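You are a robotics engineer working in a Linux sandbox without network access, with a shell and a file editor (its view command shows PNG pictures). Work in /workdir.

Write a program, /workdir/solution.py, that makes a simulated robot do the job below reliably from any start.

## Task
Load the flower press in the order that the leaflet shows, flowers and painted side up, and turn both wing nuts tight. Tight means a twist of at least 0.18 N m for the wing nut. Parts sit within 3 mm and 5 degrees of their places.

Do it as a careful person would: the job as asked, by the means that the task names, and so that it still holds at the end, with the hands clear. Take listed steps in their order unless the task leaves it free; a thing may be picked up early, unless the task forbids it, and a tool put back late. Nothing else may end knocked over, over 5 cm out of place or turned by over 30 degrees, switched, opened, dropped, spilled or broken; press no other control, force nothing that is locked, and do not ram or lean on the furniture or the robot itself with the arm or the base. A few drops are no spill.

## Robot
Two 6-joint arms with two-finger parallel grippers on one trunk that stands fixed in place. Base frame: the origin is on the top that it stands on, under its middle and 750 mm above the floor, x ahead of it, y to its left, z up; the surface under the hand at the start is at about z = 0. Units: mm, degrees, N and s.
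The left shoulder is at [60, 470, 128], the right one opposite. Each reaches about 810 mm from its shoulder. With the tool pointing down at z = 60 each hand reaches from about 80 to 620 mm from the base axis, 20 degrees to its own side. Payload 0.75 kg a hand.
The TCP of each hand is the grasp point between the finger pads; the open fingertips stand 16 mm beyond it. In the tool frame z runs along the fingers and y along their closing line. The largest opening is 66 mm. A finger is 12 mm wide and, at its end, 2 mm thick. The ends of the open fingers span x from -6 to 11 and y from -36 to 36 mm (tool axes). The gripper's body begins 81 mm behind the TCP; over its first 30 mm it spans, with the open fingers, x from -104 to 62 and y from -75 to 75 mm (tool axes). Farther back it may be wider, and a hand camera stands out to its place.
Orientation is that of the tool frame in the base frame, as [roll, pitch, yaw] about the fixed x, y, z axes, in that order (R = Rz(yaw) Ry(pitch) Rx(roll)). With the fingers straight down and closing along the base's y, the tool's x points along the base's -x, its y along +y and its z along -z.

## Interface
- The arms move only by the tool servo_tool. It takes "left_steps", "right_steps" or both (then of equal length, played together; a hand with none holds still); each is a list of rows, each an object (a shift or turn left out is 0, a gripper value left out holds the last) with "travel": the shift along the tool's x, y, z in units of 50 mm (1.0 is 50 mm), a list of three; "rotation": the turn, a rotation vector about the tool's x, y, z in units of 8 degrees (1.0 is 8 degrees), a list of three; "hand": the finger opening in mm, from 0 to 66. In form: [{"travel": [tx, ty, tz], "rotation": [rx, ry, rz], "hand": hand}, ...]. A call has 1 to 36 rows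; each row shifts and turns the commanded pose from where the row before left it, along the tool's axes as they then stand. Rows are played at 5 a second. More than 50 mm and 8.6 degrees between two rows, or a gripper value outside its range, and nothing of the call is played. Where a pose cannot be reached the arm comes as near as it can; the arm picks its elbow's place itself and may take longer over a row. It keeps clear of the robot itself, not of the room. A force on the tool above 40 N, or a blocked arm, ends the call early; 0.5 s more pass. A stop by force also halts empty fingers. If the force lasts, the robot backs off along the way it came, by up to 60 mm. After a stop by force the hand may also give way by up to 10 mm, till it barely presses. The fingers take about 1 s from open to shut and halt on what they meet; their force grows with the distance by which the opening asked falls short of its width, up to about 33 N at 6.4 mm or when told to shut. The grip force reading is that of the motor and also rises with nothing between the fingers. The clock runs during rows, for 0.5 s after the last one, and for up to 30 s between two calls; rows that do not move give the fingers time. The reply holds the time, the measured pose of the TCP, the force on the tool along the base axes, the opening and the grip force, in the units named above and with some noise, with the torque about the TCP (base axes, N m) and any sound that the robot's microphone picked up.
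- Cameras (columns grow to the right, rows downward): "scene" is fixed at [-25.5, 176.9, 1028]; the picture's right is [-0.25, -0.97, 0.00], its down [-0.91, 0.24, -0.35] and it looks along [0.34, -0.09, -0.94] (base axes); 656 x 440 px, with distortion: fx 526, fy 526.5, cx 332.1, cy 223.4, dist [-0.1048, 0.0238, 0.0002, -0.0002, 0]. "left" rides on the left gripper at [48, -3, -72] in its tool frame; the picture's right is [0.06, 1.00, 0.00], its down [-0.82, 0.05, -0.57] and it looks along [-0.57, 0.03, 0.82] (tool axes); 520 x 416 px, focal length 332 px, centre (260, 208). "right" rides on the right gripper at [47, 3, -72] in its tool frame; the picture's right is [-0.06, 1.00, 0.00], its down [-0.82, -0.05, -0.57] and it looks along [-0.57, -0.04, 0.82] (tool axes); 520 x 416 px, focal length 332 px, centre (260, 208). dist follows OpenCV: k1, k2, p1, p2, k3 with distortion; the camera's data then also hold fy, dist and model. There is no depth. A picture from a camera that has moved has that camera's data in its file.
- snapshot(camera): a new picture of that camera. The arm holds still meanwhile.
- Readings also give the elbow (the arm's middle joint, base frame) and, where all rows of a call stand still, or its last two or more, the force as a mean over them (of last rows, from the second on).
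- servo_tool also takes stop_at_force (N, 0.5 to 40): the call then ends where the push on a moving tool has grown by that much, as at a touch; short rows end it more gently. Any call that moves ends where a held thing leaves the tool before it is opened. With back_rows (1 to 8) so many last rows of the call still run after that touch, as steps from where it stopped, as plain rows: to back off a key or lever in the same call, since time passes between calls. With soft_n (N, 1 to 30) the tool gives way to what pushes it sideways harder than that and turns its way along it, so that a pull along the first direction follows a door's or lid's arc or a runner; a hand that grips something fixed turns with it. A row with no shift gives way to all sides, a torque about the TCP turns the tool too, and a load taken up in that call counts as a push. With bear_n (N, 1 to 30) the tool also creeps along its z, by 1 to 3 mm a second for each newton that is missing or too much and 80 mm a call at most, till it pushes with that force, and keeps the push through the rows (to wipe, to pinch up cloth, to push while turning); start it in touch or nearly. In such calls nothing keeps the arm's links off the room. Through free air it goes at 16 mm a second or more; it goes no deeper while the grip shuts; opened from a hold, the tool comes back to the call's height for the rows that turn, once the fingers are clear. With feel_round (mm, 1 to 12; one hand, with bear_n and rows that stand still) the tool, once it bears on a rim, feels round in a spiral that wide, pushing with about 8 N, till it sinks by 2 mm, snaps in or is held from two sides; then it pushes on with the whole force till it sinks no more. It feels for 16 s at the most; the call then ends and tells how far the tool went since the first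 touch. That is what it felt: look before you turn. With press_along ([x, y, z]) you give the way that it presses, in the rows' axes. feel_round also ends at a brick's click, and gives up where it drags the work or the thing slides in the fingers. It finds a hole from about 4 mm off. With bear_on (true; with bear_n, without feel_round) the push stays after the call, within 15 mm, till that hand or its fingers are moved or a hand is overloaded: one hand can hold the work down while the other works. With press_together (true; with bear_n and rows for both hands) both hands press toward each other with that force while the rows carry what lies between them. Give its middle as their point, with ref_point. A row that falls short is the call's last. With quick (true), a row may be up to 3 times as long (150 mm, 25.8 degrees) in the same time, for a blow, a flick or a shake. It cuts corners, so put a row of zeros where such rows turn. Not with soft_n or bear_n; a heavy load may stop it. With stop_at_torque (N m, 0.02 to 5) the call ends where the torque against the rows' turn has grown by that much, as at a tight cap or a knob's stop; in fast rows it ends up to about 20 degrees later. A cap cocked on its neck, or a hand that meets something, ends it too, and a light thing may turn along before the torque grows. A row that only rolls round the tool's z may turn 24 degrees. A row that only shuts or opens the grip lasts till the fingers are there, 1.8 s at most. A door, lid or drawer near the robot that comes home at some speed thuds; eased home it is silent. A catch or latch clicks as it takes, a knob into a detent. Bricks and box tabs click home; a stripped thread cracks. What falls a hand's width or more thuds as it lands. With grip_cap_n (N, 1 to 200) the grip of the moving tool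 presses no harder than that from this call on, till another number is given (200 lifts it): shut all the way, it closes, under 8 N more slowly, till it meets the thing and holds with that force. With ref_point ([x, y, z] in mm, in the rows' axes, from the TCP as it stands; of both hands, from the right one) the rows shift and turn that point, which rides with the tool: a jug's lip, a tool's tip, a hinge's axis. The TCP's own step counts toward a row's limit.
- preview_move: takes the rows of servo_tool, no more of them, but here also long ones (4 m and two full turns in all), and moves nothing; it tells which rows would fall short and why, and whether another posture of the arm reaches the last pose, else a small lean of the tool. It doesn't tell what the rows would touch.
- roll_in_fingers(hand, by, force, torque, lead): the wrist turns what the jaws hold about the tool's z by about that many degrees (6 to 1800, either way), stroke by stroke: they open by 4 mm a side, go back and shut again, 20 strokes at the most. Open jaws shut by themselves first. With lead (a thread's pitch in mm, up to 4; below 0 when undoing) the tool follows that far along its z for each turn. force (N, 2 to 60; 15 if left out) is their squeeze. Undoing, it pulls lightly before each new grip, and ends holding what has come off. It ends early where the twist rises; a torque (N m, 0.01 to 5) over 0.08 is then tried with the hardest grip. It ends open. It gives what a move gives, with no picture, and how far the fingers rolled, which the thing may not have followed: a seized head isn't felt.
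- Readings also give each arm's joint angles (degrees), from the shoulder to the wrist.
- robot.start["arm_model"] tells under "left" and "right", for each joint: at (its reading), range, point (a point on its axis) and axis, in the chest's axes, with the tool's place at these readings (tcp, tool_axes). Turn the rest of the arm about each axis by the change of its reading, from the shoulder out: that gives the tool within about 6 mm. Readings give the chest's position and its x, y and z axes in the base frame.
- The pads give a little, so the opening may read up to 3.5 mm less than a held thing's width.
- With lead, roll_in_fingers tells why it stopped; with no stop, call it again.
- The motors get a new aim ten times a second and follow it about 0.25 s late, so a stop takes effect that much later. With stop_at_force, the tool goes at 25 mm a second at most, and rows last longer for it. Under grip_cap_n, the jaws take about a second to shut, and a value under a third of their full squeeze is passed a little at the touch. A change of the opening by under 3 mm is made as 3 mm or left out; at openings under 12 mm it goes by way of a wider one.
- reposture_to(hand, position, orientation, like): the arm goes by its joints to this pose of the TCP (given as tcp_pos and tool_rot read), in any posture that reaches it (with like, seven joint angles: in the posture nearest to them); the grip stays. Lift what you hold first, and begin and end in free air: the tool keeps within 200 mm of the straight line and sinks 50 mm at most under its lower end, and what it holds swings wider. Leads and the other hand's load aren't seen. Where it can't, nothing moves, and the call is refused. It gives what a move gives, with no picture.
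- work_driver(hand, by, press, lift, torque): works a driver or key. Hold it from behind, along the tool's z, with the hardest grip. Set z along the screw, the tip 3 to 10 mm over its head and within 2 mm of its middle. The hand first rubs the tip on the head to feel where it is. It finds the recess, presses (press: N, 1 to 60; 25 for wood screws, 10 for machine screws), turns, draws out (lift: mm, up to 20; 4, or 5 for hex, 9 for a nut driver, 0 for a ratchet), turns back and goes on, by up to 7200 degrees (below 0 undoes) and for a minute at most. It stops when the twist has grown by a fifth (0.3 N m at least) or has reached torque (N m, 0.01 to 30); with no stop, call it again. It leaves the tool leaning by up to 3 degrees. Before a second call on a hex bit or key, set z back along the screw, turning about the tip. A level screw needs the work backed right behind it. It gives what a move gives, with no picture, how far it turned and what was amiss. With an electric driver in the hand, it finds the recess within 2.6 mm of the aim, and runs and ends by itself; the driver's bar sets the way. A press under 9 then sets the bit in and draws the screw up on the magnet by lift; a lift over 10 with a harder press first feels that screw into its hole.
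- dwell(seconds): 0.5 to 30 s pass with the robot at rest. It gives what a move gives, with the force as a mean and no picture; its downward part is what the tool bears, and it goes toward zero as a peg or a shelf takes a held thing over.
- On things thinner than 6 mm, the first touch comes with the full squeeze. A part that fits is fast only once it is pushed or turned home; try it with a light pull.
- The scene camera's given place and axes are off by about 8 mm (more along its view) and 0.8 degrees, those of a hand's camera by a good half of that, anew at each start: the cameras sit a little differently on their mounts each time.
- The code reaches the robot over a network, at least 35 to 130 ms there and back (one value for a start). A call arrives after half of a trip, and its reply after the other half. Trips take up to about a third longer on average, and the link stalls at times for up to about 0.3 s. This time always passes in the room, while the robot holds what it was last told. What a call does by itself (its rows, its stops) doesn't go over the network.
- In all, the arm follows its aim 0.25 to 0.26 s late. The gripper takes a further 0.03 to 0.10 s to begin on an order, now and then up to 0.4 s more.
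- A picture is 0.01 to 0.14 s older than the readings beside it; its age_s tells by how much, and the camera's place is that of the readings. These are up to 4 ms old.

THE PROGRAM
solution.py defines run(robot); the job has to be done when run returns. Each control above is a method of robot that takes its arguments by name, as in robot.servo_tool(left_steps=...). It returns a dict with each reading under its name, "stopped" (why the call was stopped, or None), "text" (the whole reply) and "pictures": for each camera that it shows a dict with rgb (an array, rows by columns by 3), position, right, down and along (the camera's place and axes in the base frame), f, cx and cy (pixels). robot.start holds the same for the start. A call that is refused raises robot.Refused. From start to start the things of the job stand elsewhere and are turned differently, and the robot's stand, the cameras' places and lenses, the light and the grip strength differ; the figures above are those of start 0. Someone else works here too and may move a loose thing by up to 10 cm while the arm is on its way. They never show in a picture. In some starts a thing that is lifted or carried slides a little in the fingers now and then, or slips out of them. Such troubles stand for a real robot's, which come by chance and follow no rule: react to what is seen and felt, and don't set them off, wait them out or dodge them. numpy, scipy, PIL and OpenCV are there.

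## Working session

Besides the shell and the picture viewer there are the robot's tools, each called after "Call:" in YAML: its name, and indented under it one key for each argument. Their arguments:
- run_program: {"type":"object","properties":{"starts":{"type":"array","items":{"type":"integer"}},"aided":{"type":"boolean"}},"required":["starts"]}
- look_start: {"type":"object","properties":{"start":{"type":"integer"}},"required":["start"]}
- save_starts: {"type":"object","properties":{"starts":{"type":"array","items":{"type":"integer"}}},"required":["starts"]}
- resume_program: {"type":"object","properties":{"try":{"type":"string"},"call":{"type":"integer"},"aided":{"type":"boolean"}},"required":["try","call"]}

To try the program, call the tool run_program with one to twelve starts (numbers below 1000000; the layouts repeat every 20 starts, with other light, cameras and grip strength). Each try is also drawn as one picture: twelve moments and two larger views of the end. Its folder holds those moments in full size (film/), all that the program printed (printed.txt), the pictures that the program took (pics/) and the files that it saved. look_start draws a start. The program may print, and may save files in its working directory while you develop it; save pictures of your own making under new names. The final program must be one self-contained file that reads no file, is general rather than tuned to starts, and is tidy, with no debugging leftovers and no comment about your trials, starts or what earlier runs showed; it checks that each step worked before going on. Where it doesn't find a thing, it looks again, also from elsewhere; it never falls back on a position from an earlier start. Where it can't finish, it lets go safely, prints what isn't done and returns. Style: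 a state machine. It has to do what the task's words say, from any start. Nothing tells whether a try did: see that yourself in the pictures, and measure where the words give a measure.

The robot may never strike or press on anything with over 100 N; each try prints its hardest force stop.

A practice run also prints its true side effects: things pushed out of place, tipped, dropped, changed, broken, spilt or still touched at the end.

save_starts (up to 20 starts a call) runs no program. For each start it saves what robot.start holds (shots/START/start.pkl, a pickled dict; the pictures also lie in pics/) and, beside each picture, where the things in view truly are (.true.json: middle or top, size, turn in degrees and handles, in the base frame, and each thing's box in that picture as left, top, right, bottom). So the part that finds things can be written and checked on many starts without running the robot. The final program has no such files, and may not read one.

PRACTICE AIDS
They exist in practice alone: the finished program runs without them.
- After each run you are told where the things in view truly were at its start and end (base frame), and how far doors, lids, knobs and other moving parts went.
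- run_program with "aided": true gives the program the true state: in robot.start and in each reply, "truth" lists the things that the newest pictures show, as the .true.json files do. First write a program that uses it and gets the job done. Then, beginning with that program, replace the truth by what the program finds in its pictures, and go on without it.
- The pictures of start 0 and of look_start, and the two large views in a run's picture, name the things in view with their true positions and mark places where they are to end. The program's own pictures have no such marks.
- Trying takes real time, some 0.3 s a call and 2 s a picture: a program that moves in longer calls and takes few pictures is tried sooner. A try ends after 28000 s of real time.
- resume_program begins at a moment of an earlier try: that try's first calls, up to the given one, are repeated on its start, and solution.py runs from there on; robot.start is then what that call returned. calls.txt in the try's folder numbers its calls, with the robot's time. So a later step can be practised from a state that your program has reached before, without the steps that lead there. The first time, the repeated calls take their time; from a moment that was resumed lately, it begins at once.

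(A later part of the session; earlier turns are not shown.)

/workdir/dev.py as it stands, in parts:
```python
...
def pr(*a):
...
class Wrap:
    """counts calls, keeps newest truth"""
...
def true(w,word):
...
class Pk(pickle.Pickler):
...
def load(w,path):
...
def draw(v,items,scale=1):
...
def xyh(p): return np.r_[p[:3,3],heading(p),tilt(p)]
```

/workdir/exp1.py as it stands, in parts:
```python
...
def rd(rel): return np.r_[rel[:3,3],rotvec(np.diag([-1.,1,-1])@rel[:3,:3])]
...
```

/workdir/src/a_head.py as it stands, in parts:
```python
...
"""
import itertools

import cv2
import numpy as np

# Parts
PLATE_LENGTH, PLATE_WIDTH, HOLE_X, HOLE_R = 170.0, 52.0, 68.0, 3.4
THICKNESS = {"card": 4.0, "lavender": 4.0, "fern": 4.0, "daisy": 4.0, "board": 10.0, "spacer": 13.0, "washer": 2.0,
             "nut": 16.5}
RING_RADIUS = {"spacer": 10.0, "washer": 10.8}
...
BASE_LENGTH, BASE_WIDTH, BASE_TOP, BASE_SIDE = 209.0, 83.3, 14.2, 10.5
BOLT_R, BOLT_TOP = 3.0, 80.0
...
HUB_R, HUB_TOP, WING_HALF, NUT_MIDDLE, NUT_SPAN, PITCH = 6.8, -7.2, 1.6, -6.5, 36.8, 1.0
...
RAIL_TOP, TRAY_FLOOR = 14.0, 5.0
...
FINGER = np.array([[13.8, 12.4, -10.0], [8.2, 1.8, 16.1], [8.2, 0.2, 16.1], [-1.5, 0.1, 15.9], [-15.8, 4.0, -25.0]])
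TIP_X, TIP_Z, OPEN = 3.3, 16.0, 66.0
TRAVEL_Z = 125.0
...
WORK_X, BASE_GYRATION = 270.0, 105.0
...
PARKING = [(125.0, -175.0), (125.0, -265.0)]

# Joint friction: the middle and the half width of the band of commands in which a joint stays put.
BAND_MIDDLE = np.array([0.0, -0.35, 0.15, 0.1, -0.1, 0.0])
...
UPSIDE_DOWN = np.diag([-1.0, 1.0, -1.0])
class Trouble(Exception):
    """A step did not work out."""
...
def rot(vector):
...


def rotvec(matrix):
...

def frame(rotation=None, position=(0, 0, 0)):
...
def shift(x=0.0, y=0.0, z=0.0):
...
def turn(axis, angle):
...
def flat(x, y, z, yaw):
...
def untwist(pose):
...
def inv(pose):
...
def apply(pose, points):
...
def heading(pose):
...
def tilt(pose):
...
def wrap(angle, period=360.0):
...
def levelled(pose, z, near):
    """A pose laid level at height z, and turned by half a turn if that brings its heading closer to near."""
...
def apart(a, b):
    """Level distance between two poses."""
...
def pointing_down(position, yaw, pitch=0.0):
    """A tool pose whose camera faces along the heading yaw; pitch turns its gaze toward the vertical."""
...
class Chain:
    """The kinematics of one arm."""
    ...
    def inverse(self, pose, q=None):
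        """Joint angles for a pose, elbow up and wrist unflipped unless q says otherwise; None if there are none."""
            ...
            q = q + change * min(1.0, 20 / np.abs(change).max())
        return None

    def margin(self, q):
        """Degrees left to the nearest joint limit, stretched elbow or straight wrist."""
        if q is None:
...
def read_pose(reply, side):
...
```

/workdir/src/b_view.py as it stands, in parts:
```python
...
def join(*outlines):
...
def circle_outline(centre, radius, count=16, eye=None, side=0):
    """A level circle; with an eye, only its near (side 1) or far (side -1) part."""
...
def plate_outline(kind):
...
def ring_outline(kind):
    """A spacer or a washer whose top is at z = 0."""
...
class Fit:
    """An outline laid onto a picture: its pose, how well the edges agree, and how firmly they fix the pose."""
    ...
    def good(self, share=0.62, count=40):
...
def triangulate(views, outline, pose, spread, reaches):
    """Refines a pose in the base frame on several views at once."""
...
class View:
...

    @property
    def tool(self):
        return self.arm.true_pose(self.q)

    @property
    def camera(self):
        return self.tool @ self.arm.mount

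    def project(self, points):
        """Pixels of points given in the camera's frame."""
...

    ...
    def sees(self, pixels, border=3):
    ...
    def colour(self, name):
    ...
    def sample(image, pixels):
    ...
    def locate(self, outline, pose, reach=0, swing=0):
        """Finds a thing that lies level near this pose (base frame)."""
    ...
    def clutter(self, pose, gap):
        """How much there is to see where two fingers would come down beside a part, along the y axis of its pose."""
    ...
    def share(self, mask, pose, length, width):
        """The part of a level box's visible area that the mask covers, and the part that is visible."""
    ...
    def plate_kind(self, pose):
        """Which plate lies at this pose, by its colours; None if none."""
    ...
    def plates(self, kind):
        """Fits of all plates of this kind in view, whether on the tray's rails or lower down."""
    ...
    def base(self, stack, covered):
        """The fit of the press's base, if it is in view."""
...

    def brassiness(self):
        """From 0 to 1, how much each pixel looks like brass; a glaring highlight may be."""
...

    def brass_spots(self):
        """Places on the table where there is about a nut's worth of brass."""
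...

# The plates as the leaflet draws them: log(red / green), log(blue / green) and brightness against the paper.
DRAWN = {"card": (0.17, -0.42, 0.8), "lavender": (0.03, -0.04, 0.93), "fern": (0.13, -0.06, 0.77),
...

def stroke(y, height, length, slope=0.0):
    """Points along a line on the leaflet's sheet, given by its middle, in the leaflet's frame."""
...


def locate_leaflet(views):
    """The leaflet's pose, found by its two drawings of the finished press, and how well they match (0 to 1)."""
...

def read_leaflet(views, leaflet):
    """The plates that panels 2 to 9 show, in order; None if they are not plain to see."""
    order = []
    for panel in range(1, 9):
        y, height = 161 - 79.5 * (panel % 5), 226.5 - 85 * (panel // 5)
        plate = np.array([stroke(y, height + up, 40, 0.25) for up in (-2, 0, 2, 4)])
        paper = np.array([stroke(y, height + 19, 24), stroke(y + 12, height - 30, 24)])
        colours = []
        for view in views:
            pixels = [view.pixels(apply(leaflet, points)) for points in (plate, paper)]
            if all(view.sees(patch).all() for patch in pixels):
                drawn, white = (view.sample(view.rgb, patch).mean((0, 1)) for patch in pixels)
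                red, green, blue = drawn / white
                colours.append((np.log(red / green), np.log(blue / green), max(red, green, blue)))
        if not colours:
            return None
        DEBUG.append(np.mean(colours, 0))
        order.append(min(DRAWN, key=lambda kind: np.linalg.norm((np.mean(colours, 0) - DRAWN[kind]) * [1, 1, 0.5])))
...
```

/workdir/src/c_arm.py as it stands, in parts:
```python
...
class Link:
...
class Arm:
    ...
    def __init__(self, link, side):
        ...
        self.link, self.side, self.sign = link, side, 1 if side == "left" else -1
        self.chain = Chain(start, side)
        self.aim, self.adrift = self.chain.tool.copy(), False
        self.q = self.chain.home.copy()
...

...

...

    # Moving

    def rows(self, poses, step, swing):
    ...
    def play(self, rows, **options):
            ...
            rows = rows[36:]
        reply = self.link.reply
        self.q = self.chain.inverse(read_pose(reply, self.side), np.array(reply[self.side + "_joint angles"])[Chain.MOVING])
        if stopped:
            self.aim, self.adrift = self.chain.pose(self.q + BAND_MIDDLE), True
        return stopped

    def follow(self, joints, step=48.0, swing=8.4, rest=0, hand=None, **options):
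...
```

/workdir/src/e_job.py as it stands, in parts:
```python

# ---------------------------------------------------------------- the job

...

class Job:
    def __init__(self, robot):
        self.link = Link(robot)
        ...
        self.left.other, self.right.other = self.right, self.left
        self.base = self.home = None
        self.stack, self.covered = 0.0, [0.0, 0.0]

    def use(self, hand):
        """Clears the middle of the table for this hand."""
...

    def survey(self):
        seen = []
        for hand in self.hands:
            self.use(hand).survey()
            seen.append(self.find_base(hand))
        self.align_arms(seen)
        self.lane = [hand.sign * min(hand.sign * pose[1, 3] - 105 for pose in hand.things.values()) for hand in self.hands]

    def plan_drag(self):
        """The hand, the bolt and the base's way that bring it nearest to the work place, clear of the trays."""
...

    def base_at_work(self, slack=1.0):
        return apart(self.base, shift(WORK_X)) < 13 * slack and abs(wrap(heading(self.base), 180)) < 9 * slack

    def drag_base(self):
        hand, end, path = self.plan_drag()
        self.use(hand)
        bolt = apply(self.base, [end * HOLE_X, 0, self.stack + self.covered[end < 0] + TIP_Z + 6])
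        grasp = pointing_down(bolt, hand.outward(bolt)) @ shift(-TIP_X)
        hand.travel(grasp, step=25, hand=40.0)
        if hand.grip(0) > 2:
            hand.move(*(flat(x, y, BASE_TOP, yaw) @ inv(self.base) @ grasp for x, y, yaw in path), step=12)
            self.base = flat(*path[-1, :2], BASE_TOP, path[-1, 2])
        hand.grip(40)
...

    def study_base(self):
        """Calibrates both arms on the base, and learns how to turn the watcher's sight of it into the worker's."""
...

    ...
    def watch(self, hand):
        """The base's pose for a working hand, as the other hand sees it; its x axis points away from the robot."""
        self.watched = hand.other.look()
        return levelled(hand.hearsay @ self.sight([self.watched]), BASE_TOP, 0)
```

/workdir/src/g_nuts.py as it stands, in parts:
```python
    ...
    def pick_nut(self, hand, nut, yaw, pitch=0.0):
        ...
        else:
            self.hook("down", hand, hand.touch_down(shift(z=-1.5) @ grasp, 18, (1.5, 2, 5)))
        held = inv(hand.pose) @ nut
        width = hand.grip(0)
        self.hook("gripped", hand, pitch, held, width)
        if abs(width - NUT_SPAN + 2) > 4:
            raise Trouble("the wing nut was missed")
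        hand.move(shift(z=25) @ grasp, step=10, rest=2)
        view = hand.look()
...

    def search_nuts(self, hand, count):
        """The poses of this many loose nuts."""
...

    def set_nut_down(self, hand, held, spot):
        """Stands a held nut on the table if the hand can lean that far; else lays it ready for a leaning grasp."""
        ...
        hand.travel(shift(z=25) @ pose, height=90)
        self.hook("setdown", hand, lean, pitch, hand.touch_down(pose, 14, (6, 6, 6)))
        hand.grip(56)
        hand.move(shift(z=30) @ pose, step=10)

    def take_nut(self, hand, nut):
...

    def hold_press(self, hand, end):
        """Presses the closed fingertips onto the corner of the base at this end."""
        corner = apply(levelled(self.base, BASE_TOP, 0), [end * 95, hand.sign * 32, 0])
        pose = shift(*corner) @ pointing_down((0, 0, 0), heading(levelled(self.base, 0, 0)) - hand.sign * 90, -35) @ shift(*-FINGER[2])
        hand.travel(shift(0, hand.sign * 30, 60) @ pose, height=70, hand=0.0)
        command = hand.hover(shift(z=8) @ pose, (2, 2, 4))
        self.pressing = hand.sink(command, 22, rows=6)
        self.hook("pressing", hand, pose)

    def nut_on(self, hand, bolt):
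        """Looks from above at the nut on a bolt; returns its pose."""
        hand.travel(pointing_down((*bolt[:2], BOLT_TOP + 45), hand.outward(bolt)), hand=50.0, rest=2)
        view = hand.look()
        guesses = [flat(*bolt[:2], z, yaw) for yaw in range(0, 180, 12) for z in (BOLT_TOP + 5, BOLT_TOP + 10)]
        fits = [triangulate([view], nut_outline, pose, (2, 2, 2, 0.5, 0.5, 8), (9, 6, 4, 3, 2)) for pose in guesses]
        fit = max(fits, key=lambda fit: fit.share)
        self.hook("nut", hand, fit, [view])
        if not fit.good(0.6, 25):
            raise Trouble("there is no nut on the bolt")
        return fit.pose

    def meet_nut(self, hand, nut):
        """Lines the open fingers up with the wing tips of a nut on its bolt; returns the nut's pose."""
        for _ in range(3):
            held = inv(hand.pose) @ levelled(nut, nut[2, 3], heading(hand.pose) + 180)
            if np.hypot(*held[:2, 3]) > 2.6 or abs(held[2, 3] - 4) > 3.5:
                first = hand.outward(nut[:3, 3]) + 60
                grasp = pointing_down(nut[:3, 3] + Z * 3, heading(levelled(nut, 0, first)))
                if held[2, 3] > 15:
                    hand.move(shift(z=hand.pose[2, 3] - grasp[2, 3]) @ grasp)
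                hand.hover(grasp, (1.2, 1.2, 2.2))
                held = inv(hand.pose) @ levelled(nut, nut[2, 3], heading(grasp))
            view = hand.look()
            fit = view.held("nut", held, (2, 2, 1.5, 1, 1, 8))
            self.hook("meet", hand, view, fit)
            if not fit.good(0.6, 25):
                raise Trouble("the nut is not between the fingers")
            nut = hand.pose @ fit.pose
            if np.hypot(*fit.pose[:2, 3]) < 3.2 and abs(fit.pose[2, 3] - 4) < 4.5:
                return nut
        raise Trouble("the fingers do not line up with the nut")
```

View /workdir/v/m.png

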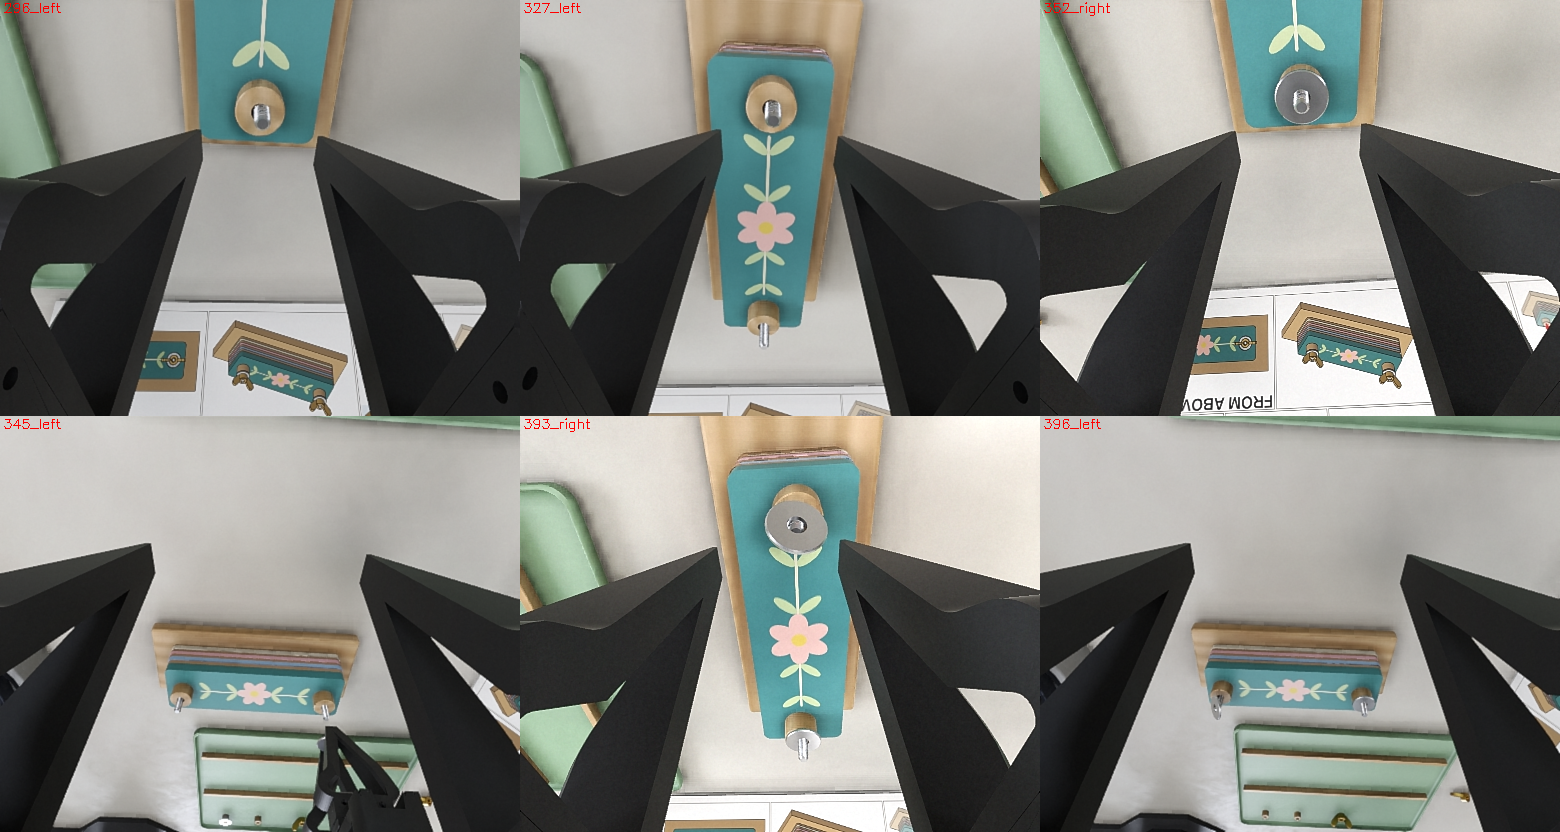

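```bash
cd /workdir && mkdir -p old && cp -r src old/src_a && python3 - <<'E'
import re
def sub(f,a,b,n=1):
    s=open(f).read(); assert s.count(a)>=1,(f,a); open(f,'w').write(s.replace(a,b) if n==0 else s.replace(a,b,n))
# head
sub('src/a_head.py','import itertools\n\nimport cv2\nimport numpy as np\n','import collections\nimport itertools\n\nimport cv2\nimport numpy as np\nfrom scipy.optimize import linear_sum_assignment\n')
sub('src/a_head.py','# Joint friction:','''# A nut is run down in full strokes for this many degrees, then in steps till the wrist reads this twist (N m).
# The reading includes the wrist's friction, so it is set well above the 0.18 N m asked for.
FREE_RUN, TIGHT = 1600.0, 0.42
# Where the wing tips lie along the tool's z in a turning grip: there they catch in the fingers' hollows.
NUT_DEPTH = -8.0

# Joint friction:''')
# leaflet
s=open('src/b_view.py').read()
s=s[:s.index('def read_leaflet')]+'''def read_leaflet(views, leaflet):
    """The plates that panels 2 to 9 show, in order; None if a panel is not in view."""
    kinds, costs = ["card"] * 3 + list(DRAWN), []
    for panel in range(1, 9):
        y, height = 161 - 79.5 * (panel % 5), 218 - 85 * (panel // 5)
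        patch, tints = apply(leaflet, [stroke(y, height + up, 50, 0.25) for up in np.arange(-22, 22.1, 1.5)]), []
        for view in views:
            if view.sees(view.pixels(patch)).all():
                rgb = view.sample(view.rgb, view.pixels(patch)).reshape(-1, 3)
                rgb = rgb / np.median(rgb[rgb.sum(1) >= np.percentile(rgb.sum(1), 75)], 0)
                red, blue = np.log(rgb[:, [0, 2]] / rgb[:, [1]]).T
                tints.append(np.percentile([-red, -blue, red + blue, blue], 90, axis=1))
        if not tints:
            return None
        costs.append([np.linalg.norm(np.mean(tints, 0) - DRAWN[kind]) for kind in kinds])
    return [kinds[column] for column in linear_sum_assignment(costs)[1]]
'''
a=s.index('# The plates as the leaflet draws'); b=s.index('def stroke')
s=s[:a]+'''# How strongly a panel that shows each plate is tinted green, yellow, pink and blue.
DRAWN = {"card": (0.01, 0.33, 0.01, 0.01), "lavender": (0.0, 0.13, 0.02, 0.0), "fern": (0.0, 0.12, 0.14, 0.0),
         "daisy": (0.12, 0.13, 0.02, 0.07), "board": (0.42, 0.13, 0.0, 0.0)}


'''+s[b:]
s=s.replace('''        return None


    def rings''','''        return None

    def rings''')
s=s.replace('''    def brassiness(self):''','''    def shows_ring(self, kind, pose):
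        """Whether a spacer or a washer sits level on a bolt at this pose."""
        fit = triangulate([self], ring_outline(kind), pose, (3, 3, 1.5, 1, 1, 0.1), (12, 9, 6, 4, 3))
        face = np.array([circle_outline(0 * Z, radius, 24)[0] for radius in (6, 7, 8, 9)])
        pixels = self.pixels(apply(fit.pose, face))
        tan, teal = (self.sample(self.colour(name).astype(np.float32), pixels).mean() for name in ("tan", "teal"))
        LOG.append((kind, round(fit.share, 2), fit.count, round(tan, 2), round(teal, 2), (fit.pose - pose)[:3, 3]))  # dev
        return (fit.good(0.5, 20) and np.linalg.norm((fit.pose - pose)[:3, 3]) < 6.5 and teal < 0.15
                and (tan > 0.4) == (kind == "spacer"))

    def brassiness(self):''')
open('src/b_view.py','w').write(s+'LOG = []  # dev\n')
# arm
sub('src/c_arm.py','''        reply = self.link.reply
        self.q = self.chain.inverse(read_pose(reply, self.side), np.array(reply[self.side + "_joint angles"])[Chain.MOVING])
        if stopped:
            self.aim, self.adrift = self.chain.pose(self.q + BAND_MIDDLE), True
        return stopped
''','''        for arm in (self, self.other):
            read = read_pose(self.link.reply, arm.side)
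            arm.q = arm.chain.inverse(read, np.array(self.link.reply[arm.side + "_joint angles"])[Chain.MOVING])
            if stopped:
                arm.aim, arm.adrift = read, True
        if stopped:
            self.aim = self.chain.pose(self.q + BAND_MIDDLE)
        return stopped
''')
sub('src/c_arm.py','''        self.chain = Chain(start, side)
''','''        self.chain, self.other = Chain(start, side), None
''')
sub('src/c_arm.py','''    # Moving
''','''    @property
    def command(self):
        """The joint readings last commanded."""
        return self.chain.inverse(self.aim, self.q) - BAND_MIDDLE

    # Moving
''')
E
cat > src/d_hand.py <<'E'


# ---------------------------------------------------------------- what a hand knows

class Hand(Arm):
    """An arm, what it holds, and the poses of the plates as its own camera has found them."""

    def __init__(self, link, side, kinds):
        super().__init__(link, side)
        self.kinds, self.things = kinds, {}
        self.hearsay, self.taken_from = np.eye(4), None

    def stand_by(self):
        """Goes to the pose beside the work place from which this hand watches while the other one works."""
        pose = pointing_down((WORK_X, self.sign * 205, 200), -self.sign * 90)
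        if np.abs(untwist(inv(pose) @ self.pose)).max() > 15:
            self.travel(pose, hand=OPEN, rest=2)

    def take(self, name, width, force=200):
        """Closes the fingers on a thing of this width."""
        if abs(self.grip(0, force) - width + 1.5) > 3.5:
            raise Trouble(f"the {name} was missed")
        self.taken_from = self.pose

    def let_go(self, opening):
        self.taken_from = None
        self.grip(opening)

    def back_out(self, height=TRAVEL_Z):
        """Draws the hand back along its fingers up to this height."""
        pose = self.pose
        for way in np.arange(min(120.0, (pose[2, 3] - height) / min(pose[2, 2], -0.5)), 8, -12):
            if self.chain.margin(self.solve(pose @ shift(z=-way))) > 0:
                self.move(pose @ shift(z=-way), step=20)
                return

    def empty(self):
        """Puts what the hand holds back where it came from, and lifts the hand clear."""
        place, self.taken_from = self.taken_from, None
        if place is not None and self.opening > 5:
            self.back_out()
            self.travel(shift(z=25) @ place)
            self.touch_down(place, 15, (2, 2, 5))
        self.grip(min(OPEN, self.opening + 16) if self.opening > 1.5 else 0)
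        self.back_out()

    def find_fingers(self):
        for x, y in ((150, 170), (110, 200), (130, 140), (180, 120)):
            self.travel(pointing_down((x, self.sign * y, 130), 0, 20), hand=OPEN, rest=2)
            if self.measure_fingers(self.look()):
                return
        raise Trouble(f"the {self.side} camera does not see its fingers")

    def view_from(self, spot, yaw, distance, pitch=20.0, lean=0.0):
        """Looks at a spot, more aslant than asked if the reach requires it; None if even that fails."""
        spot = np.asarray(spot, float)
        for less in range(0, 41, 5):
            pose = self.gaze(spot, yaw, distance, pitch - less)
            pose = shift(*spot) @ turn(rot(Z * yaw) @ X, lean) @ shift(*-spot) @ pose
            if self.reaches(pose, 8):
                self.travel(pose, hand=OPEN, rest=2)
                return self.look()
        return None

    def sweep(self, spots, distance=300.0, pitch=15.0):
        """Views of these spots, which are given for the left side, and then of the rest of this hand's side."""
        rest = ((330, 130), (200, 260), (470, 250), (470, 420), (230, 450), (350, 560), (420, 0), (200, 0))
        for x, y in (*spots, *rest):
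            spot = (x, self.sign * y, 12)
            view = self.view_from(spot, self.outward(spot), distance, pitch)
            if view:
                yield view

    def take_stock(self, view, search):
        """Notes the plates on the tray in a view, and calibrates the arm on them."""
        if search:
            found = [(kind, fit) for kind in self.kinds for fit in view.plates(kind) if fit.pose[0, 3] < 520]
        else:
            found = [(kind, view.locate(plate_outline(kind), pose, 8, 4)) for (kind, _), pose in self.things.items()
                     if view.share(view.free, pose, PLATE_LENGTH, PLATE_WIDTH)[1] > 0.6]
        for kind, fit in found:
            if fit.good(0.7, 50):
                name = next((name for name, pose in self.things.items() if name[0] == kind
                             and apart(pose, fit.pose) < 35), (kind, len(self.sightings)))
                self.note(view, name, RAIL_TOP + THICKNESS[kind], fit)
        if self.sightings:
            self.things = self.calibrate()[0]
            self.doubt = max(1.0, 15 / len({id(sighting[0]) for sighting in self.sightings}) ** 1.5)

    def survey(self):
        """Finds the plates on this hand's tray, and measures the arm's errors on them."""
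        self.errors, self.doubt, self.sightings, self.things = np.zeros(14), 15.0, [], {}
        self.find_fingers()
        tray = np.array([340.0, self.sign * 275, 15])
        views = [(0, 340, 25, 0), (-60, 290, 20, 8), (60, 290, 20, -8), (120, 250, 5, 8), (0, 250, 0, 0), (-120, 250, 5, -8)]
        for count, (swing, distance, pitch, lean) in enumerate(views):
            view = self.view_from(tray, self.outward(tray) + swing, distance, pitch, lean)
            if view:
                self.take_stock(view, search=count < 3 or not self.things)
        if not self.things:
            raise Trouble(f"the {self.side} hand finds no plates")

    def swivelled(self, angle):
        """The move that a turn of the whole arm about its first joint gives to all it has seen."""
        foot = self.chain.points[0]
        return shift(*foot) @ turn(self.chain.axes[0], angle) @ shift(*-foot)
E
python3 - <<'E'
s=open('/workdir/src/e_job.py').read()
def sub(a,b):
    global s
    assert a in s,a
    s=s.replace(a,b,1)
sub('# ---------------------------------------------------------------- the job','# ---------------------------------------------------------------- the work')
sub('''class Job:
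    def __init__''','''class Bench:
    """Both hands, the press, and the skills that the states are made of."""

    def __init__''')
sub('''        self.base = self.home = None
''','''        self.base = self.home = self.lane = None
''')
sub('''    def survey(self):
        seen = []
        for hand in self.hands:
            self.use(hand).survey()
            seen.append(self.find_base(hand))
        self.align_arms(seen)
        self.lane = [hand.sign * min(hand.sign * pose[1, 3] - 105 for pose in hand.things.values()) for hand in self.hands]

''','')
sub('''    def base_at_work(self, slack=1.0):
        return apart(self.base, shift(WORK_X)) < 13 * slack and abs(wrap(heading(self.base), 180)) < 9 * slack
''','''    def base_near(self, pose, distance, angle):
        return apart(self.base, pose) < distance and abs(wrap(heading(self.base) - heading(pose), 180)) < angle

    def bolt(self, end, height=0.0):
        """The pose of the far (1) or the near (-1) bolt at this height over the base's top."""
        return levelled(self.base, BASE_TOP + height, 0) @ shift(end * HOLE_X)
''')
sub('''    def drag_base(self):
        hand, end, path = self.plan_drag()
        self.use(hand)
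        bolt = apply(self.base, [end * HOLE_X, 0, self.stack + self.covered[end < 0] + TIP_Z + 6])
''','''    def drag_base(self):
        """Drags the base by a bolt toward the work place."""
        hand, end, path = self.plan_drag()
        self.use(hand)
        bolt = apply(self.base, [end * HOLE_X, 0, self.stack + TIP_Z + 6])
''')
sub('''        if hand.grip(0) > 2:
            hand.move(''','''        if hand.grip(0) > 2:
            self.home = self.base if self.home is None else self.home
            hand.move(''')
sub('''    def study_base(self):''','''    def slide_press(self, goal):
        """Takes the loaded press by its board, turns it and slides it to a pose."""
        hand = min(self.hands, key=lambda hand: max(apart(end, shift(*hand.chain.shoulder)) for end in (goal, self.base)))
        self.find_base(hand)
        self.home = self.base if self.home is None else self.home
        swing, middle = wrap(heading(goal) - heading(self.base)), self.base[:3, 3]
        yaw = heading(levelled(self.base, 0, hand.outward(middle) - swing / 2))
        grasp = pointing_down(middle + Z * (self.stack - THICKNESS["board"] + 1 + TIP_Z), yaw) @ shift(-TIP_X)
        hand.travel(shift(z=50) @ grasp, hand=OPEN)
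        hand.touch_down(grasp, 20, (4, 2, 5))
        if abs(hand.grip(0) - PLATE_WIDTH + 1.5) > 3.5:
            raise Trouble("the press was missed")
        held = inv(self.base) @ shift(z=3) @ grasp
        hand.move(self.base @ turn(Z, swing) @ held, goal @ held, step=12, rest=2)
        self.base = levelled(hand.pose @ inv(held), BASE_TOP, heading(goal))
        hand.grip(OPEN)
        hand.back_out()
        self.find_base(hand)

    def study_base(self):''')
sub('''        self.watched = hand.other.look()
        return levelled(hand.hearsay @ self.sight([self.watched]), BASE_TOP, 0)
''','''        return levelled(hand.hearsay @ self.sight([hand.other.look()]), BASE_TOP, 0)
''')
open('/workdir/src/e_job.py','w').write(s)
E
cat > src/f_plates.py <<'E'

    # Onto the bolts

    def thread(self, hand, kind, held, end=0):
        """Brings a held part down over the bolt at one end (1 or -1), or a plate over both (0)."""
        height = BOLT_TOP + THICKNESS[kind]
        holes = [0 * X] if end else [X * HOLE_X, -X * HOLE_X]
        spread = (0.7, 0.7, 4, 0.7, 3, 0.1) if end else (3, 0.7, 4, 0.5, 3, 0.7)
        hand.travel(self.bolt(end, height + 20 - BASE_TOP) @ inv(held), height=110, rest=2)
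        for x, y in ((0, 0), (0, 0), (-1.2, 0), (1.2, 0), (0, 1), (0, -1), (-2.2, 0), (2.2, 0)):
            if hand.opening < 5:
                raise Trouble(f"the {kind} has slipped out")
            held = hand.look().held(kind, held, spread).pose
            about = rotvec(frame(UPSIDE_DOWN) @ held)
            level = frame(UPSIDE_DOWN @ rot(about * [0, 0.7 * (abs(about[1]) > 6), 1]), held[:3, 3])
            on_tips = self.watch(hand) @ shift(end * HOLE_X + 0.5 + x, y, height - BASE_TOP) @ inv(level)
            command = hand.hover(shift(z=6) @ on_tips, (1.0, 1.0, 5), 0 if end else 1.2, rounds=6)
            self.hook("hover", hand, on_tips, held)
            command = hand.sink(command, (hand.pose - on_tips)[2, 3] + (7 if kind == "washer" else 11), quiver=1.3)
            spread = (2, 0.7, 4, 0.7, 12, 0.1) if end else spread
            fit = hand.look().held(kind, held, spread)
            sunk = height - apply(hand.pose @ fit.pose, holes)[:, 2]
            self.hook("end", hand, on_tips, sunk, fit)
            if sunk.min() > 3.5:
                return on_tips
            hand.rise(command, 20)
        raise Trouble(f"the {kind} does not go onto the bolts")

    def release(self, hand, on_tips, level, opening):
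        """Lowers the fingertips along the bolts to this height, lets go and rises."""
        low = shift(z=level + TIP_Z - on_tips[2, 3]) @ on_tips
        hand.move(low, step=8)
        hand.let_go(opening)
        hand.move(shift(z=TRAVEL_Z - low[2, 3]) @ low, rest=2)

    def push_home(self, hand, kind, end):
        """Presses a part that hangs on the bolts down, with the fingertips astride the bolt or in the plate's middle."""
        top = self.bolt(end, self.stack + self.covered[end < 0] * abs(end) + THICKNESS[kind] + 1 + TIP_Z)
        pose = pointing_down(top[:3, 3], heading(top)) @ shift(-TIP_X)
        above = shift(z=BOLT_TOP + 14 + TIP_Z - pose[2, 3]) @ pose
        hand.travel(above, hand=13.0)
        hand.hover(above, (1.5, 1.2, 4))
        hand.move(pose, step=5)
        hand.back_out()

    def in_place(self, hand, kind, end):
        """Whether a part is seen to lie on top of what the press holds so far."""
        for distance, swing in ((0, 0), (220, 0), (240, -60)):
            if end and distance:
                view = hand.view_from(self.bolt(end, 50)[:3, 3], swing * hand.sign, distance - 90, 25)
            else:
                view = hand.view_from(self.base[:3, 3], (swing - 30) * hand.sign, distance) if distance else hand.look()
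            if view and end:
                if view.shows_ring(kind, self.bolt(end, self.stack + self.covered[end < 0] + THICKNESS[kind])):
                    return True
            elif view:
                pose = self.bolt(0, self.stack + THICKNESS[kind])
                fit = view.locate(plate_outline(kind), pose, 6, 2)
                self.hook("laid", hand, view, kind, fit, pose)
                if fit.good(0.7, 50) and np.linalg.norm((fit.pose - pose)[:3, 3]) < 7 and view.plate_kind(fit.pose) == kind:
                    return True
        return False

    # Plates

    def loose_plates(self, hand, kind):
        """Rough poses of loose plates of this kind: first those seen before, then what a new search finds."""
        for name in sorted((name for name in hand.things if name[0] == kind), key=lambda name: hand.things[name][0, 3]):
            yield hand.things.pop(name)
        for view in hand.sweep([(340, 290)], 330):
            yield from (fit.pose for fit in view.plates(kind)
                        if apart(fit.pose, self.base) > 25 and self.link.clear(fit.pose[:3, 3], 0))

    def pick_plate(self, hand, kind):
        """Takes a plate by its long edges; returns its pose in the tool's frame, or None if the hand finds none."""
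        for rough in self.loose_plates(hand, kind):
            rough = levelled(rough, rough[2, 3], hand.outward(rough[:3, 3]) - hand.sign * 70)
            view = hand.view_from(rough[:3, 3], heading(rough), 200)
            fit = view.locate(plate_outline(kind), rough, 8, 6) if view else Fit(None)
            self.hook("plate", hand, fit, rough, view, kind)
            if not fit.good(0.7) or view.plate_kind(fit.pose) != kind:
                continue
            on_rails = fit.pose[2, 3] - THICKNESS[kind] > RAIL_TOP - 5
            plate = levelled(fit.pose, RAIL_TOP + THICKNESS[kind] if on_rails else fit.pose[2, 3], heading(rough))
            floor = TRAY_FLOOR if on_rails else max(-1.0, plate[2, 3] - THICKNESS[kind] - 2)
            grasp = pointing_down((*plate[:2, 3], floor + TIP_Z), heading(plate)) @ shift(-TIP_X)
            if not hand.reaches(shift(z=30) @ grasp):
                continue
            hand.move(shift(z=30) @ grasp, step=25, rest=1)
            fit = hand.look().locate(plate_outline(kind), plate)
            self.hook("close", hand, fit, plate)
            if not fit.good(0.55) or apart(fit.pose, plate) > 6:
                continue
            if on_rails:
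                hand.hover(shift(z=1) @ grasp, (3, 2, 2), 1.0, rounds=3)
            else:
                hand.touch_down(grasp, 15, (3, 2, 5))
            held = inv(hand.pose) @ plate
            hand.take(kind, PLATE_WIDTH, 20)
            hand.move(hand.raised(grasp, TRAVEL_Z))
            return frame(UPSIDE_DOWN, held[:3, 3] * [1, 0, 1])
        return None

    # Spacers and washers

    def find_ring(self, hand, kind):
        """The pose of a loose spacer or washer, measured from two sides, and a view of it from above."""
        for view in hand.sweep([(320, 410), (450, 400), (320, 280)], 270, 20):
            for rough in sorted(view.rings(kind, 15), key=lambda fit: -fit.share):
                spot = rough.pose[:3, 3]
                if not rough.good(0.55, 25) or min(apart(rough.pose, self.bolt(end)) for end in (1, -1)) < 40:
                    continue
                views = [hand.view_from(spot, hand.outward(spot), 170, pitch) for pitch in (-5, 20)]
                near = [fit.pose for fit in views[1].rings(kind, 15) if apart(fit.pose, rough.pose) < 12] if all(views) else []
                if near:
                    fit = triangulate(views, ring_outline(kind), shift(*near[0][:3, 3]), (5, 5, 5, 1, 1, 0.1), (9, 6, 4, 3, 3))
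                    self.hook("ring", hand, fit, views, kind)
                    if fit.good(0.75, 70):
                        return shift(*fit.pose[:3, 3]), views[1]
        return None, None

    def pick_ring(self, hand, kind):
        """Takes a spacer or a washer; returns its pose in the tool's frame, or None if the hand finds none."""
        ring, view = self.find_ring(hand, kind)
        if ring is None:
            return None
        radius, outward = RING_RADIUS[kind], hand.outward(ring[:3, 3])
        swing = min(range(-90, 91, 15), key=lambda swing: abs(swing) / 600
                    + view.clutter(shift(z=-5) @ ring @ turn(Z, outward + swing), radius + 2))
        floor = max(ring[2, 3] - (13 if kind == "spacer" else 11), -1.0)
        grasp = pointing_down((*ring[:2, 3], floor + TIP_Z), outward + swing) @ shift(-TIP_X)
        hand.travel(shift(z=30) @ grasp, height=70, step=25, hand=2 * radius + 16)
        hand.touch_down(grasp, 21, (1.5, 2, 5))
        held = inv(hand.pose) @ ring
        hand.take(kind, 2 * radius)
        self.hook("gripped", hand, swing, held, hand.opening)
        hand.move(shift(z=25) @ grasp, step=10)
        return frame(UPSIDE_DOWN, held[:3, 3] * [1, 0, 1])
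E
python3 - <<'E'
s=open('/workdir/src/g_nuts.py').read()
def sub(a,b):
    global s
    assert a in s,a
    s=s.replace(a,b,1)
sub('''            self.hook("down", hand, hand.touch_down(shift(z=-1.5) @ grasp, 18, (1.5, 2, 5)))
        held = inv(hand.pose) @ nut
        width = hand.grip(0)
        self.hook("gripped", hand, pitch, held, width)
        if abs(width - NUT_SPAN + 2) > 4:
            raise Trouble("the wing nut was missed")
''','''            hand.touch_down(shift(z=-1.5) @ grasp, 18, (1.5, 2, 5))
        held = inv(hand.pose) @ nut
        hand.take("wing nut", NUT_SPAN - 0.5)
        self.hook("gripped", hand, pitch, held, hand.opening)
''')
a=s.index('    def search_nuts'); b=s.index('    def set_nut_down')
s=s[:a]+'''    def find_nut(self, hand, others):
        """The pose of a loose nut other than these."""
        tried = [pose[:3, 3] for pose in others + [self.bolt(1), self.bolt(-1)]]
        views = hand.sweep([(370, 420), (540, 400), (540, 260)], 300, 10)
        while True:
            while not self.glints:
                view = next(views, None)
                if view is None:
                    raise Trouble("a wing nut is not to be seen")
                self.glints = [spot for spot in view.brass_spots() if self.link.clear(spot, 0)
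                               and np.linalg.norm((spot - hand.chain.shoulder)[:2]) < 600]
            spot = self.glints.pop(0)
            if all(np.linalg.norm((spot - other)[:2]) > 30 for other in tried):
                fit = self.view_nut(hand, spot)
                if fit.good(0.65, 50) and all(apart(fit.pose, other) > 20 for other in others):
                    return fit.pose
                tried.append(spot)

'''+s[b:]
sub('''        self.hook("setdown", hand, lean, pitch, hand.touch_down(pose, 14, (6, 6, 6)))
        hand.grip(56)
''','''        hand.touch_down(pose, 14, (6, 6, 6))
        self.hook("setdown", hand, lean, pitch, (hand.pose - pose)[:3, 3])
        hand.let_go(56)
''')
a=s.index('    def hold_press')
s=s[:a]+'''    def hold_press(self, hand, end):
        """Presses the closed fingertips onto the corner of the base at this end."""
        corner = self.bolt(end) @ shift(end * 27, hand.sign * 32)
        pose = corner @ pointing_down((0, 0, 0), -hand.sign * 90, -35) @ shift(*-FINGER[2])
        hand.travel(shift(0, hand.sign * 30, 60) @ pose, height=70, hand=0.0)
        hand.sink(hand.hover(shift(z=8) @ pose, (2, 2, 4)), 22, rows=6)
        self.hook("pressing", hand, pose)
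        if abs((hand.pose - pose)[2, 3]) > 6.5:
            raise Trouble("the fingertips have missed the base")

    def nut_on(self, hand, end):
        """Looks from above at the nut on a bolt; returns its pose, or None if there is none."""
        spot = self.bolt(end)[:2, 3]
        for swing in (0, 50):
            hand.travel(pointing_down((*spot, TRAVEL_Z), hand.outward(spot) + swing), hand=50.0, rest=2)
            view = hand.look()
            guesses = [flat(*spot, z, yaw) for yaw in range(0, 180, 12) for z in (BOLT_TOP + 5, BOLT_TOP + 10)]
            fit = max((triangulate([view], nut_outline, pose, (2, 2, 2, 0.5, 0.5, 8), (9, 6, 4, 3, 2)) for pose in guesses),
                      key=lambda fit: fit.share)
            brass = view.share(view.colour("brass"), fit.pose, 3, NUT_SPAN - 4)[0]
            self.hook("nut", hand, fit, [view], brass)
            if fit.good(0.6, 25) and brass > 0.2:
                return fit.pose
        return None

    def meet_nut(self, hand, nut):
        """Lines the open fingers up with the wing tips of a nut on its bolt; returns the nut's pose."""
        for count in range(5):
            x, y, z = (inv(hand.pose) @ nut)[:3, 3]
            if z > 15 or np.hypot(x, y) > 3.6:
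                if z < 15:
                    hand.back_out(nut[2, 3] + TIP_Z + 12)
                grasp = pointing_down(nut[:3, 3] + Z * NUT_DEPTH, heading(levelled(nut, 0, hand.outward(nut[:3, 3]) + 10)))
                hand.touch_down(grasp, TIP_Z + 8 - NUT_DEPTH, (1.5, 1.5, 5))
            elif z > NUT_DEPTH + 2.5:
                hand.sink(hand.command, z - NUT_DEPTH + count, rows=2)
            elif z < NUT_DEPTH - 3.5:
                hand.rise(hand.command, NUT_DEPTH - z - 1)
            view = hand.look()
            fit = view.held("nut", inv(hand.pose) @ levelled(nut, nut[2, 3], heading(hand.pose) + 180), (2, 2, 1.5, 1, 1, 8))
            self.hook("meet", hand, view, fit)
            if not fit.good(0.6, 25):
                raise Trouble("the nut is not between the fingers")
            nut, (x, y, z) = hand.pose @ fit.pose, fit.pose[:3, 3]
            if np.hypot(x, y) < 3.6 and NUT_DEPTH - 4.5 < z < NUT_DEPTH + 3.5:
                return nut
        raise Trouble("the fingers do not line up with the nut")

    def stroke_nut(self, hand, nut, end):
        """Turns a nut through one stroke of the wrist; returns its new pose, and whether it is tight."""
        error = wrap(heading(hand.pose) - heading(nut), 180)
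        sweep, turned, twists = 150 - hand.q[5] - error, 0.0, [0.0]
        gripping = hand.roll(error) + [{"hand": 0.0}]
        if self.turned[end] + sweep < FREE_RUN:
            turned = sweep
            stopped = hand.play(gripping + hand.roll(sweep), stop_at_torque=0.3)
        else:
            stopped = hand.play(gripping)
            while not stopped and hand.opening > 25 and twists[-1] < TIGHT and turned < sweep + 10 * (twists[-1] > 0.15):
                step = np.clip((TIGHT + 0.04 - twists[-1]) / 0.014, 7, 23)
                stopped, turned = hand.play(hand.roll(step, 24)), turned + step
                twists.append(self.link.reply[hand.side + "_wrist_torque"][2])
        held = hand.opening > 25
        self.hook("stroke", hand, self.turned[end], turned, twists, stopped, hand.opening)
        self.turned[end] = max(self.turned[end] + turned, FREE_RUN * bool(stopped))
        if stopped or not held:
            raise Trouble("the grip on the nut was lost")
        tight = twists[-1] >= TIGHT
        hand.play([{"hand": 48.0}] + ([{}, {}] if tight else hand.roll(-180)))
        return nut @ flat(0, 0, -turned / 360 * PITCH, -turned), tight
'''
open('/workdir/src/g_nuts.py','w').write(s)
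s=open('/workdir/src/e_job.py').read()
sub('''        self.stack, self.covered = 0.0, [0.0, 0.0]
''','''        self.stack, self.covered = 0.0, [0.0, 0.0]
        self.glints, self.turned = [], {1: 0.0, -1: 0.0}
''')
open('/workdir/src/e_job.py','w').write(s)
E
cat > src/h_states.py <<'E'


# ---------------------------------------------------------------- the state machine

class Job(Bench):
    """Each state is a method that does one step, checks it, and returns the next state."""

    def __init__(self, robot):
        super().__init__(robot)
        self.parts, self.loose, self.standing = None, [-1, 1], []
        self.studied, self.released = None, None

    def run(self, state):
        troubles = collections.Counter()
        while state:
            try:
                self.hook("state", None, state.__name__, self)
                state = state()
            except (Trouble, self.link.robot.Refused) as trouble:
                print(f"{state.__name__}: {trouble}")
                self.hook("trouble", None, state.__name__, trouble)
                stage = (len(self.parts or ()), len(self.standing), len(self.loose))
                troubles[stage] += 1
                self.clear_hands()
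                state = None if troubles[stage] > 5 else self.check_base if self.parts is not None else self.survey
        self.clear_hands()
        print("Not done: " + ", ".join(self.undone()) if self.undone() else "The press is loaded and tight.")

    def clear_hands(self):
        """Lets go safely, and takes both hands away from the work."""
        for hand in self.hands[::-1]:
            for step in (hand.empty, hand.stand_by):
                try:
                    step()
                except (Trouble, self.link.robot.Refused) as trouble:
                    print(f"clearing the {hand.side} hand: {trouble}")

    def undone(self):
        if self.parts is None:
            return ["everything"]
        return ([f"fit a {kind}" for kind, _ in self.parts] + ["tighten a nut" for _ in self.loose]
                + ["put the press back"] * (self.home is not None and not self.base_near(self.home, 25, 15)))

    def next_step(self):
        if len(self.standing) < sum(kind == "nut" for kind, _ in self.parts):
            return self.ready_nut
        if self.parts:
            return self.fit_nut if self.parts[0][0] == "nut" else self.fit_part
        return self.tighten if self.loose else self.put_back

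    def survey(self):
        seen = []
        for hand in self.hands:
            self.use(hand).survey()
            seen.append(self.find_base(hand))
        self.align_arms(seen)
        self.lane = [hand.sign * min(hand.sign * pose[1, 3] - 105 for pose in hand.things.values()) for hand in self.hands]
        return self.read

    def read(self):
        views, middle = [], np.array([630.0, 0, 0])
        for hand, aside in ((self.right, -40), (self.left, 80), (self.right, -90), (self.left, 0), (self.right, 30)):
            place = np.array([300, hand.sign * 50, 200])
            way = middle + Y * aside - place
            self.use(hand).travel(pointing_down(place, np.degrees(np.arctan2(way[1], way[0])), -45), rest=2)
            views.append(hand.look())
            leaflet, score = locate_leaflet(views)
            order = read_leaflet(views, leaflet) if score > 0.6 else None
            self.hook("leaflet", hand, untwist(leaflet), score, order)
            if score > 0.6:
                self.link.leaflet, middle = leaflet, apply(leaflet, X * 90)
            if order:
                self.parts = [(kind, 0) for kind in order] + list(itertools.product(("spacer", "washer", "nut"), (1, -1)))
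                return self.fetch_base
        raise Trouble("the leaflet cannot be read")

    def check_base(self):
        self.find_base(self.left if self.base[1, 3] > 0 else self.right)
        return self.fetch_base if self.parts or self.loose else self.put_back

    def fetch_base(self):
        slack = 1.0 if self.studied is None else 1.7
        for _ in range(8):
            if self.base_near(shift(WORK_X), 13 * slack, 9 * slack):
                return self.study
            if any(self.covered):
                self.slide_press(levelled(shift(WORK_X), BASE_TOP, heading(self.base)))
            else:
                self.drag_base()
        raise Trouble("the base does not come to the work place")

    def study(self):
        if self.parts and (self.studied is None or not self.base_near(self.studied, 25, 12)):
            self.study_base()
            self.studied = self.base
        return self.next_step()

    def ready_nut(self):
        nut = self.find_nut(self.use(self.right), self.standing)
        place = next(place for place in PARKING if all(apart(other, shift(*place)) > 45 for other in self.standing))
        self.standing.append(self.stand_up(self.right, nut, place))
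        return self.next_step()

    def fit_part(self):
        """Fits the next plate, spacer or washer."""
        kind, end = self.parts[0]
        hand = self.left if kind in ("card", "spacer") else self.right
        if self.released is None:
            for hand in (hand, hand.other):
                held = (self.pick_ring if end else self.pick_plate)(self.use(hand), kind)
                if held is not None:
                    break
            else:
                raise Trouble(f"no loose {kind} is to be seen")
            on_tips = self.thread(hand, kind, held, end)
            self.released = kind
            self.release(hand, on_tips, BASE_TOP + self.stack + {"spacer": 1, "washer": 5}.get(kind, -1), 36 if end else OPEN)
        if not self.in_place(self.use(hand), kind, end):
            self.push_home(hand, kind, end)
            if not self.in_place(hand, kind, end):
                self.released = None
                raise Trouble(f"the {kind} is not in its place")
        if end:
            self.covered[end < 0] += THICKNESS[kind]
        else:
            self.stack += THICKNESS[kind]
        self.parts, self.released = self.parts[1:], None
        return self.next_step()

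    def fit_nut(self):
        hand, (kind, end) = self.use(self.right), self.parts[0]
        fit = self.view_nut(hand, apply(self.standing.pop(), Z * NUT_MIDDLE))
        if not fit.good(0.65, 50) or tilt(fit.pose) > 12:
            raise Trouble("a wing nut does not stand where it did")
        held = self.take_nut(hand, fit.pose)
        self.thread(hand, kind, held, end)
        hand.let_go(50)
        hand.back_out()
        if self.nut_on(hand, end) is None:
            raise Trouble("the wing nut is not on its bolt")
        self.covered[end < 0] += THICKNESS[kind]
        self.parts = self.parts[1:]
        return self.next_step()

    def tighten(self):
        hand, end = self.right, self.loose[0]
        if apart(hand.pose, self.bolt(end)) > 30:
            hand.stand_by()
        self.hold_press(hand.other, -end)
        nut = self.nut_on(hand, end)
        if nut is None:
            self.covered[end < 0] -= THICKNESS["nut"]
            self.parts, self.turned[end] = [("nut", end)], 0.0
            raise Trouble("a wing nut has left its bolt")
        for _ in range(22):
            nut, tight = self.stroke_nut(hand, self.meet_nut(hand, nut), end)
            if tight:
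                self.loose.remove(end)
                self.clear_hands()
                return self.check_base
        raise Trouble("a wing nut does not get tight")

    def put_back(self):
        for _ in range(3):
            if self.home is None or self.base_near(self.home, 15, 10):
                return None
            self.slide_press(self.home)
        raise Trouble("the press does not go back to its place")


def run(robot):
    job = Job(robot)
    job.run(job.survey)
E
cat > hk.py <<'E'
from exp1 import *
import traceback
def guarded(f):
    def run(robot):
        try: f(robot)
        except Exception: pr(traceback.format_exc())
    return run
def ntrue(w): return true(w,'nut')
def nxy(p): return np.r_[p[:3,3],np.degrees(np.arctan2(p[1,1],p[0,1])),tilt(p),np.degrees(np.arcsin(p[2,1]))]
class Stop(BaseException): pass
def hooks(w,J,until=None):
    n=[0]; t0=time.time()
    def shot(v,pose,name):
        n[0]+=1; u=np.clip(v.project(pose[:3,3]).astype(int)*2,130,[910,700])
        cv2.imwrite(f'n{n[0]:02d}_{name}.png',draw(v,[(nut_outline,pose)],2)[u[1]-130:u[1]+130,u[0]-130:u[0]+130])
    def hook(what,h,*a):
        while P.LOG: pr('  ringcheck',*P.LOG.pop(0))
        if what=='state':
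            pr('STATE',a[0],(J.parts or [None])[0],'t',round(w.t),'call',w.n,'real',round(time.time()-t0),None if J.base is None else xyh(J.base)[[0,1,3]],true(w,'base')[:1])
            if a[0] not in('survey',):
                with open(f'ck_{w.n}.pkl','wb') as f: Pk(f).dump((w.n,J))
            if until and until(a[0],J): raise Stop
        elif what=='trouble': pr('TROUBLE',round(w.t),'call',w.n,*a,J.link.reply.get('stopped'))
        elif what=='hover':
            on,held=a; pr('  hover',round(w.t),untwist(inv(shift(z=6)@on)@h.pose)[[0,1,2,5]],'held',rd(held))
        elif what=='end':
            on,ends,fit=a; pr('  end',ends,round(fit.share,2),fit.count,rd(fit.pose))
        elif what=='laid':
            v,kind,f,p=a; pr('  laid',kind,(f.pose-p)[:3,3],round(f.share,2),f.count,v.plate_kind(f.pose))
        elif what=='plate':
            f,p,v,kind=a
            if f.pose is not None: pr('  plate',xyh(f.pose),(f.pose-p)[:3,3],round(f.share,2),f.count,v.plate_kind(f.pose))
        elif what=='close':
            f,p=a; pr('  close',(f.pose-p)[:3,3],round(f.share,2),f.count)
        elif what=='ring':
            f,vs,kind=a; pr('  ring',xyh(f.pose),round(f.share,2),f.count,[t[0] for t in true(w,kind)])
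        elif what=='gripped': pr('  gripped',a[0],a[1][:3,3],a[2])
        elif what=='nut':
            f,vs=a[:2]
            if f.pose is None: pr('  nut none'); return
            pr('  nut',round(w.t),nxy(f.pose),round(f.share,2),f.count,*a[2:],ntrue(w)); shot(vs[0],inv(vs[0].camera)@f.pose,'nut')
        elif what=='before':
            v,f,nut=a; pr('  before',round(w.t),(v.camera@f.pose-nut)[:3,3],round(f.share,2),f.count); shot(v,f.pose,'before')
        elif what=='held':
            v,f=a; pr('  held',round(w.t),rd(f.pose),round(f.share,2),f.count,ntrue(w)); shot(v,inv(h.mount)@f.pose,'held')
        elif what=='meet':
            v,f=a; pr('  meet',round(w.t),'q6',round(h.q[5]),rd(f.pose),round(f.share,2),f.count,(h.pose@f.pose)[:3,3],true(w,'base'))
        elif what=='pressing':
            pr('  pressing',round(w.t),(h.pose-a[0])[:3,3],J.link.reply[h.side+'_wrist_force'])
        else: pr(' ',what,round(w.t),*a)
    Bench.hook=staticmethod(hook)
def go(robot,until=None,ck=None,state='survey'):
    w=Wrap(robot); J=load(w,ck) if ck else Job(w)
    if ck:
        J.link.robot=w
        if 'left_tcp_pos' in robot.start: J.link.reply=robot.start
    hooks(w,J,until)
    try: J.run(getattr(J,state)); pr('END',round(w.t),J.undone())
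    except Stop: pr('stopped early')
    except Exception: pr(traceback.format_exc())
E
cat > solution.py <<'E'
import sys; sys.path.insert(0,'/workdir')
from hk import *
def run(robot): go(robot,lambda s,J:s=='fit_part')
E
./build.sh && python3 -c "import press"
```

```text
(no output)
```

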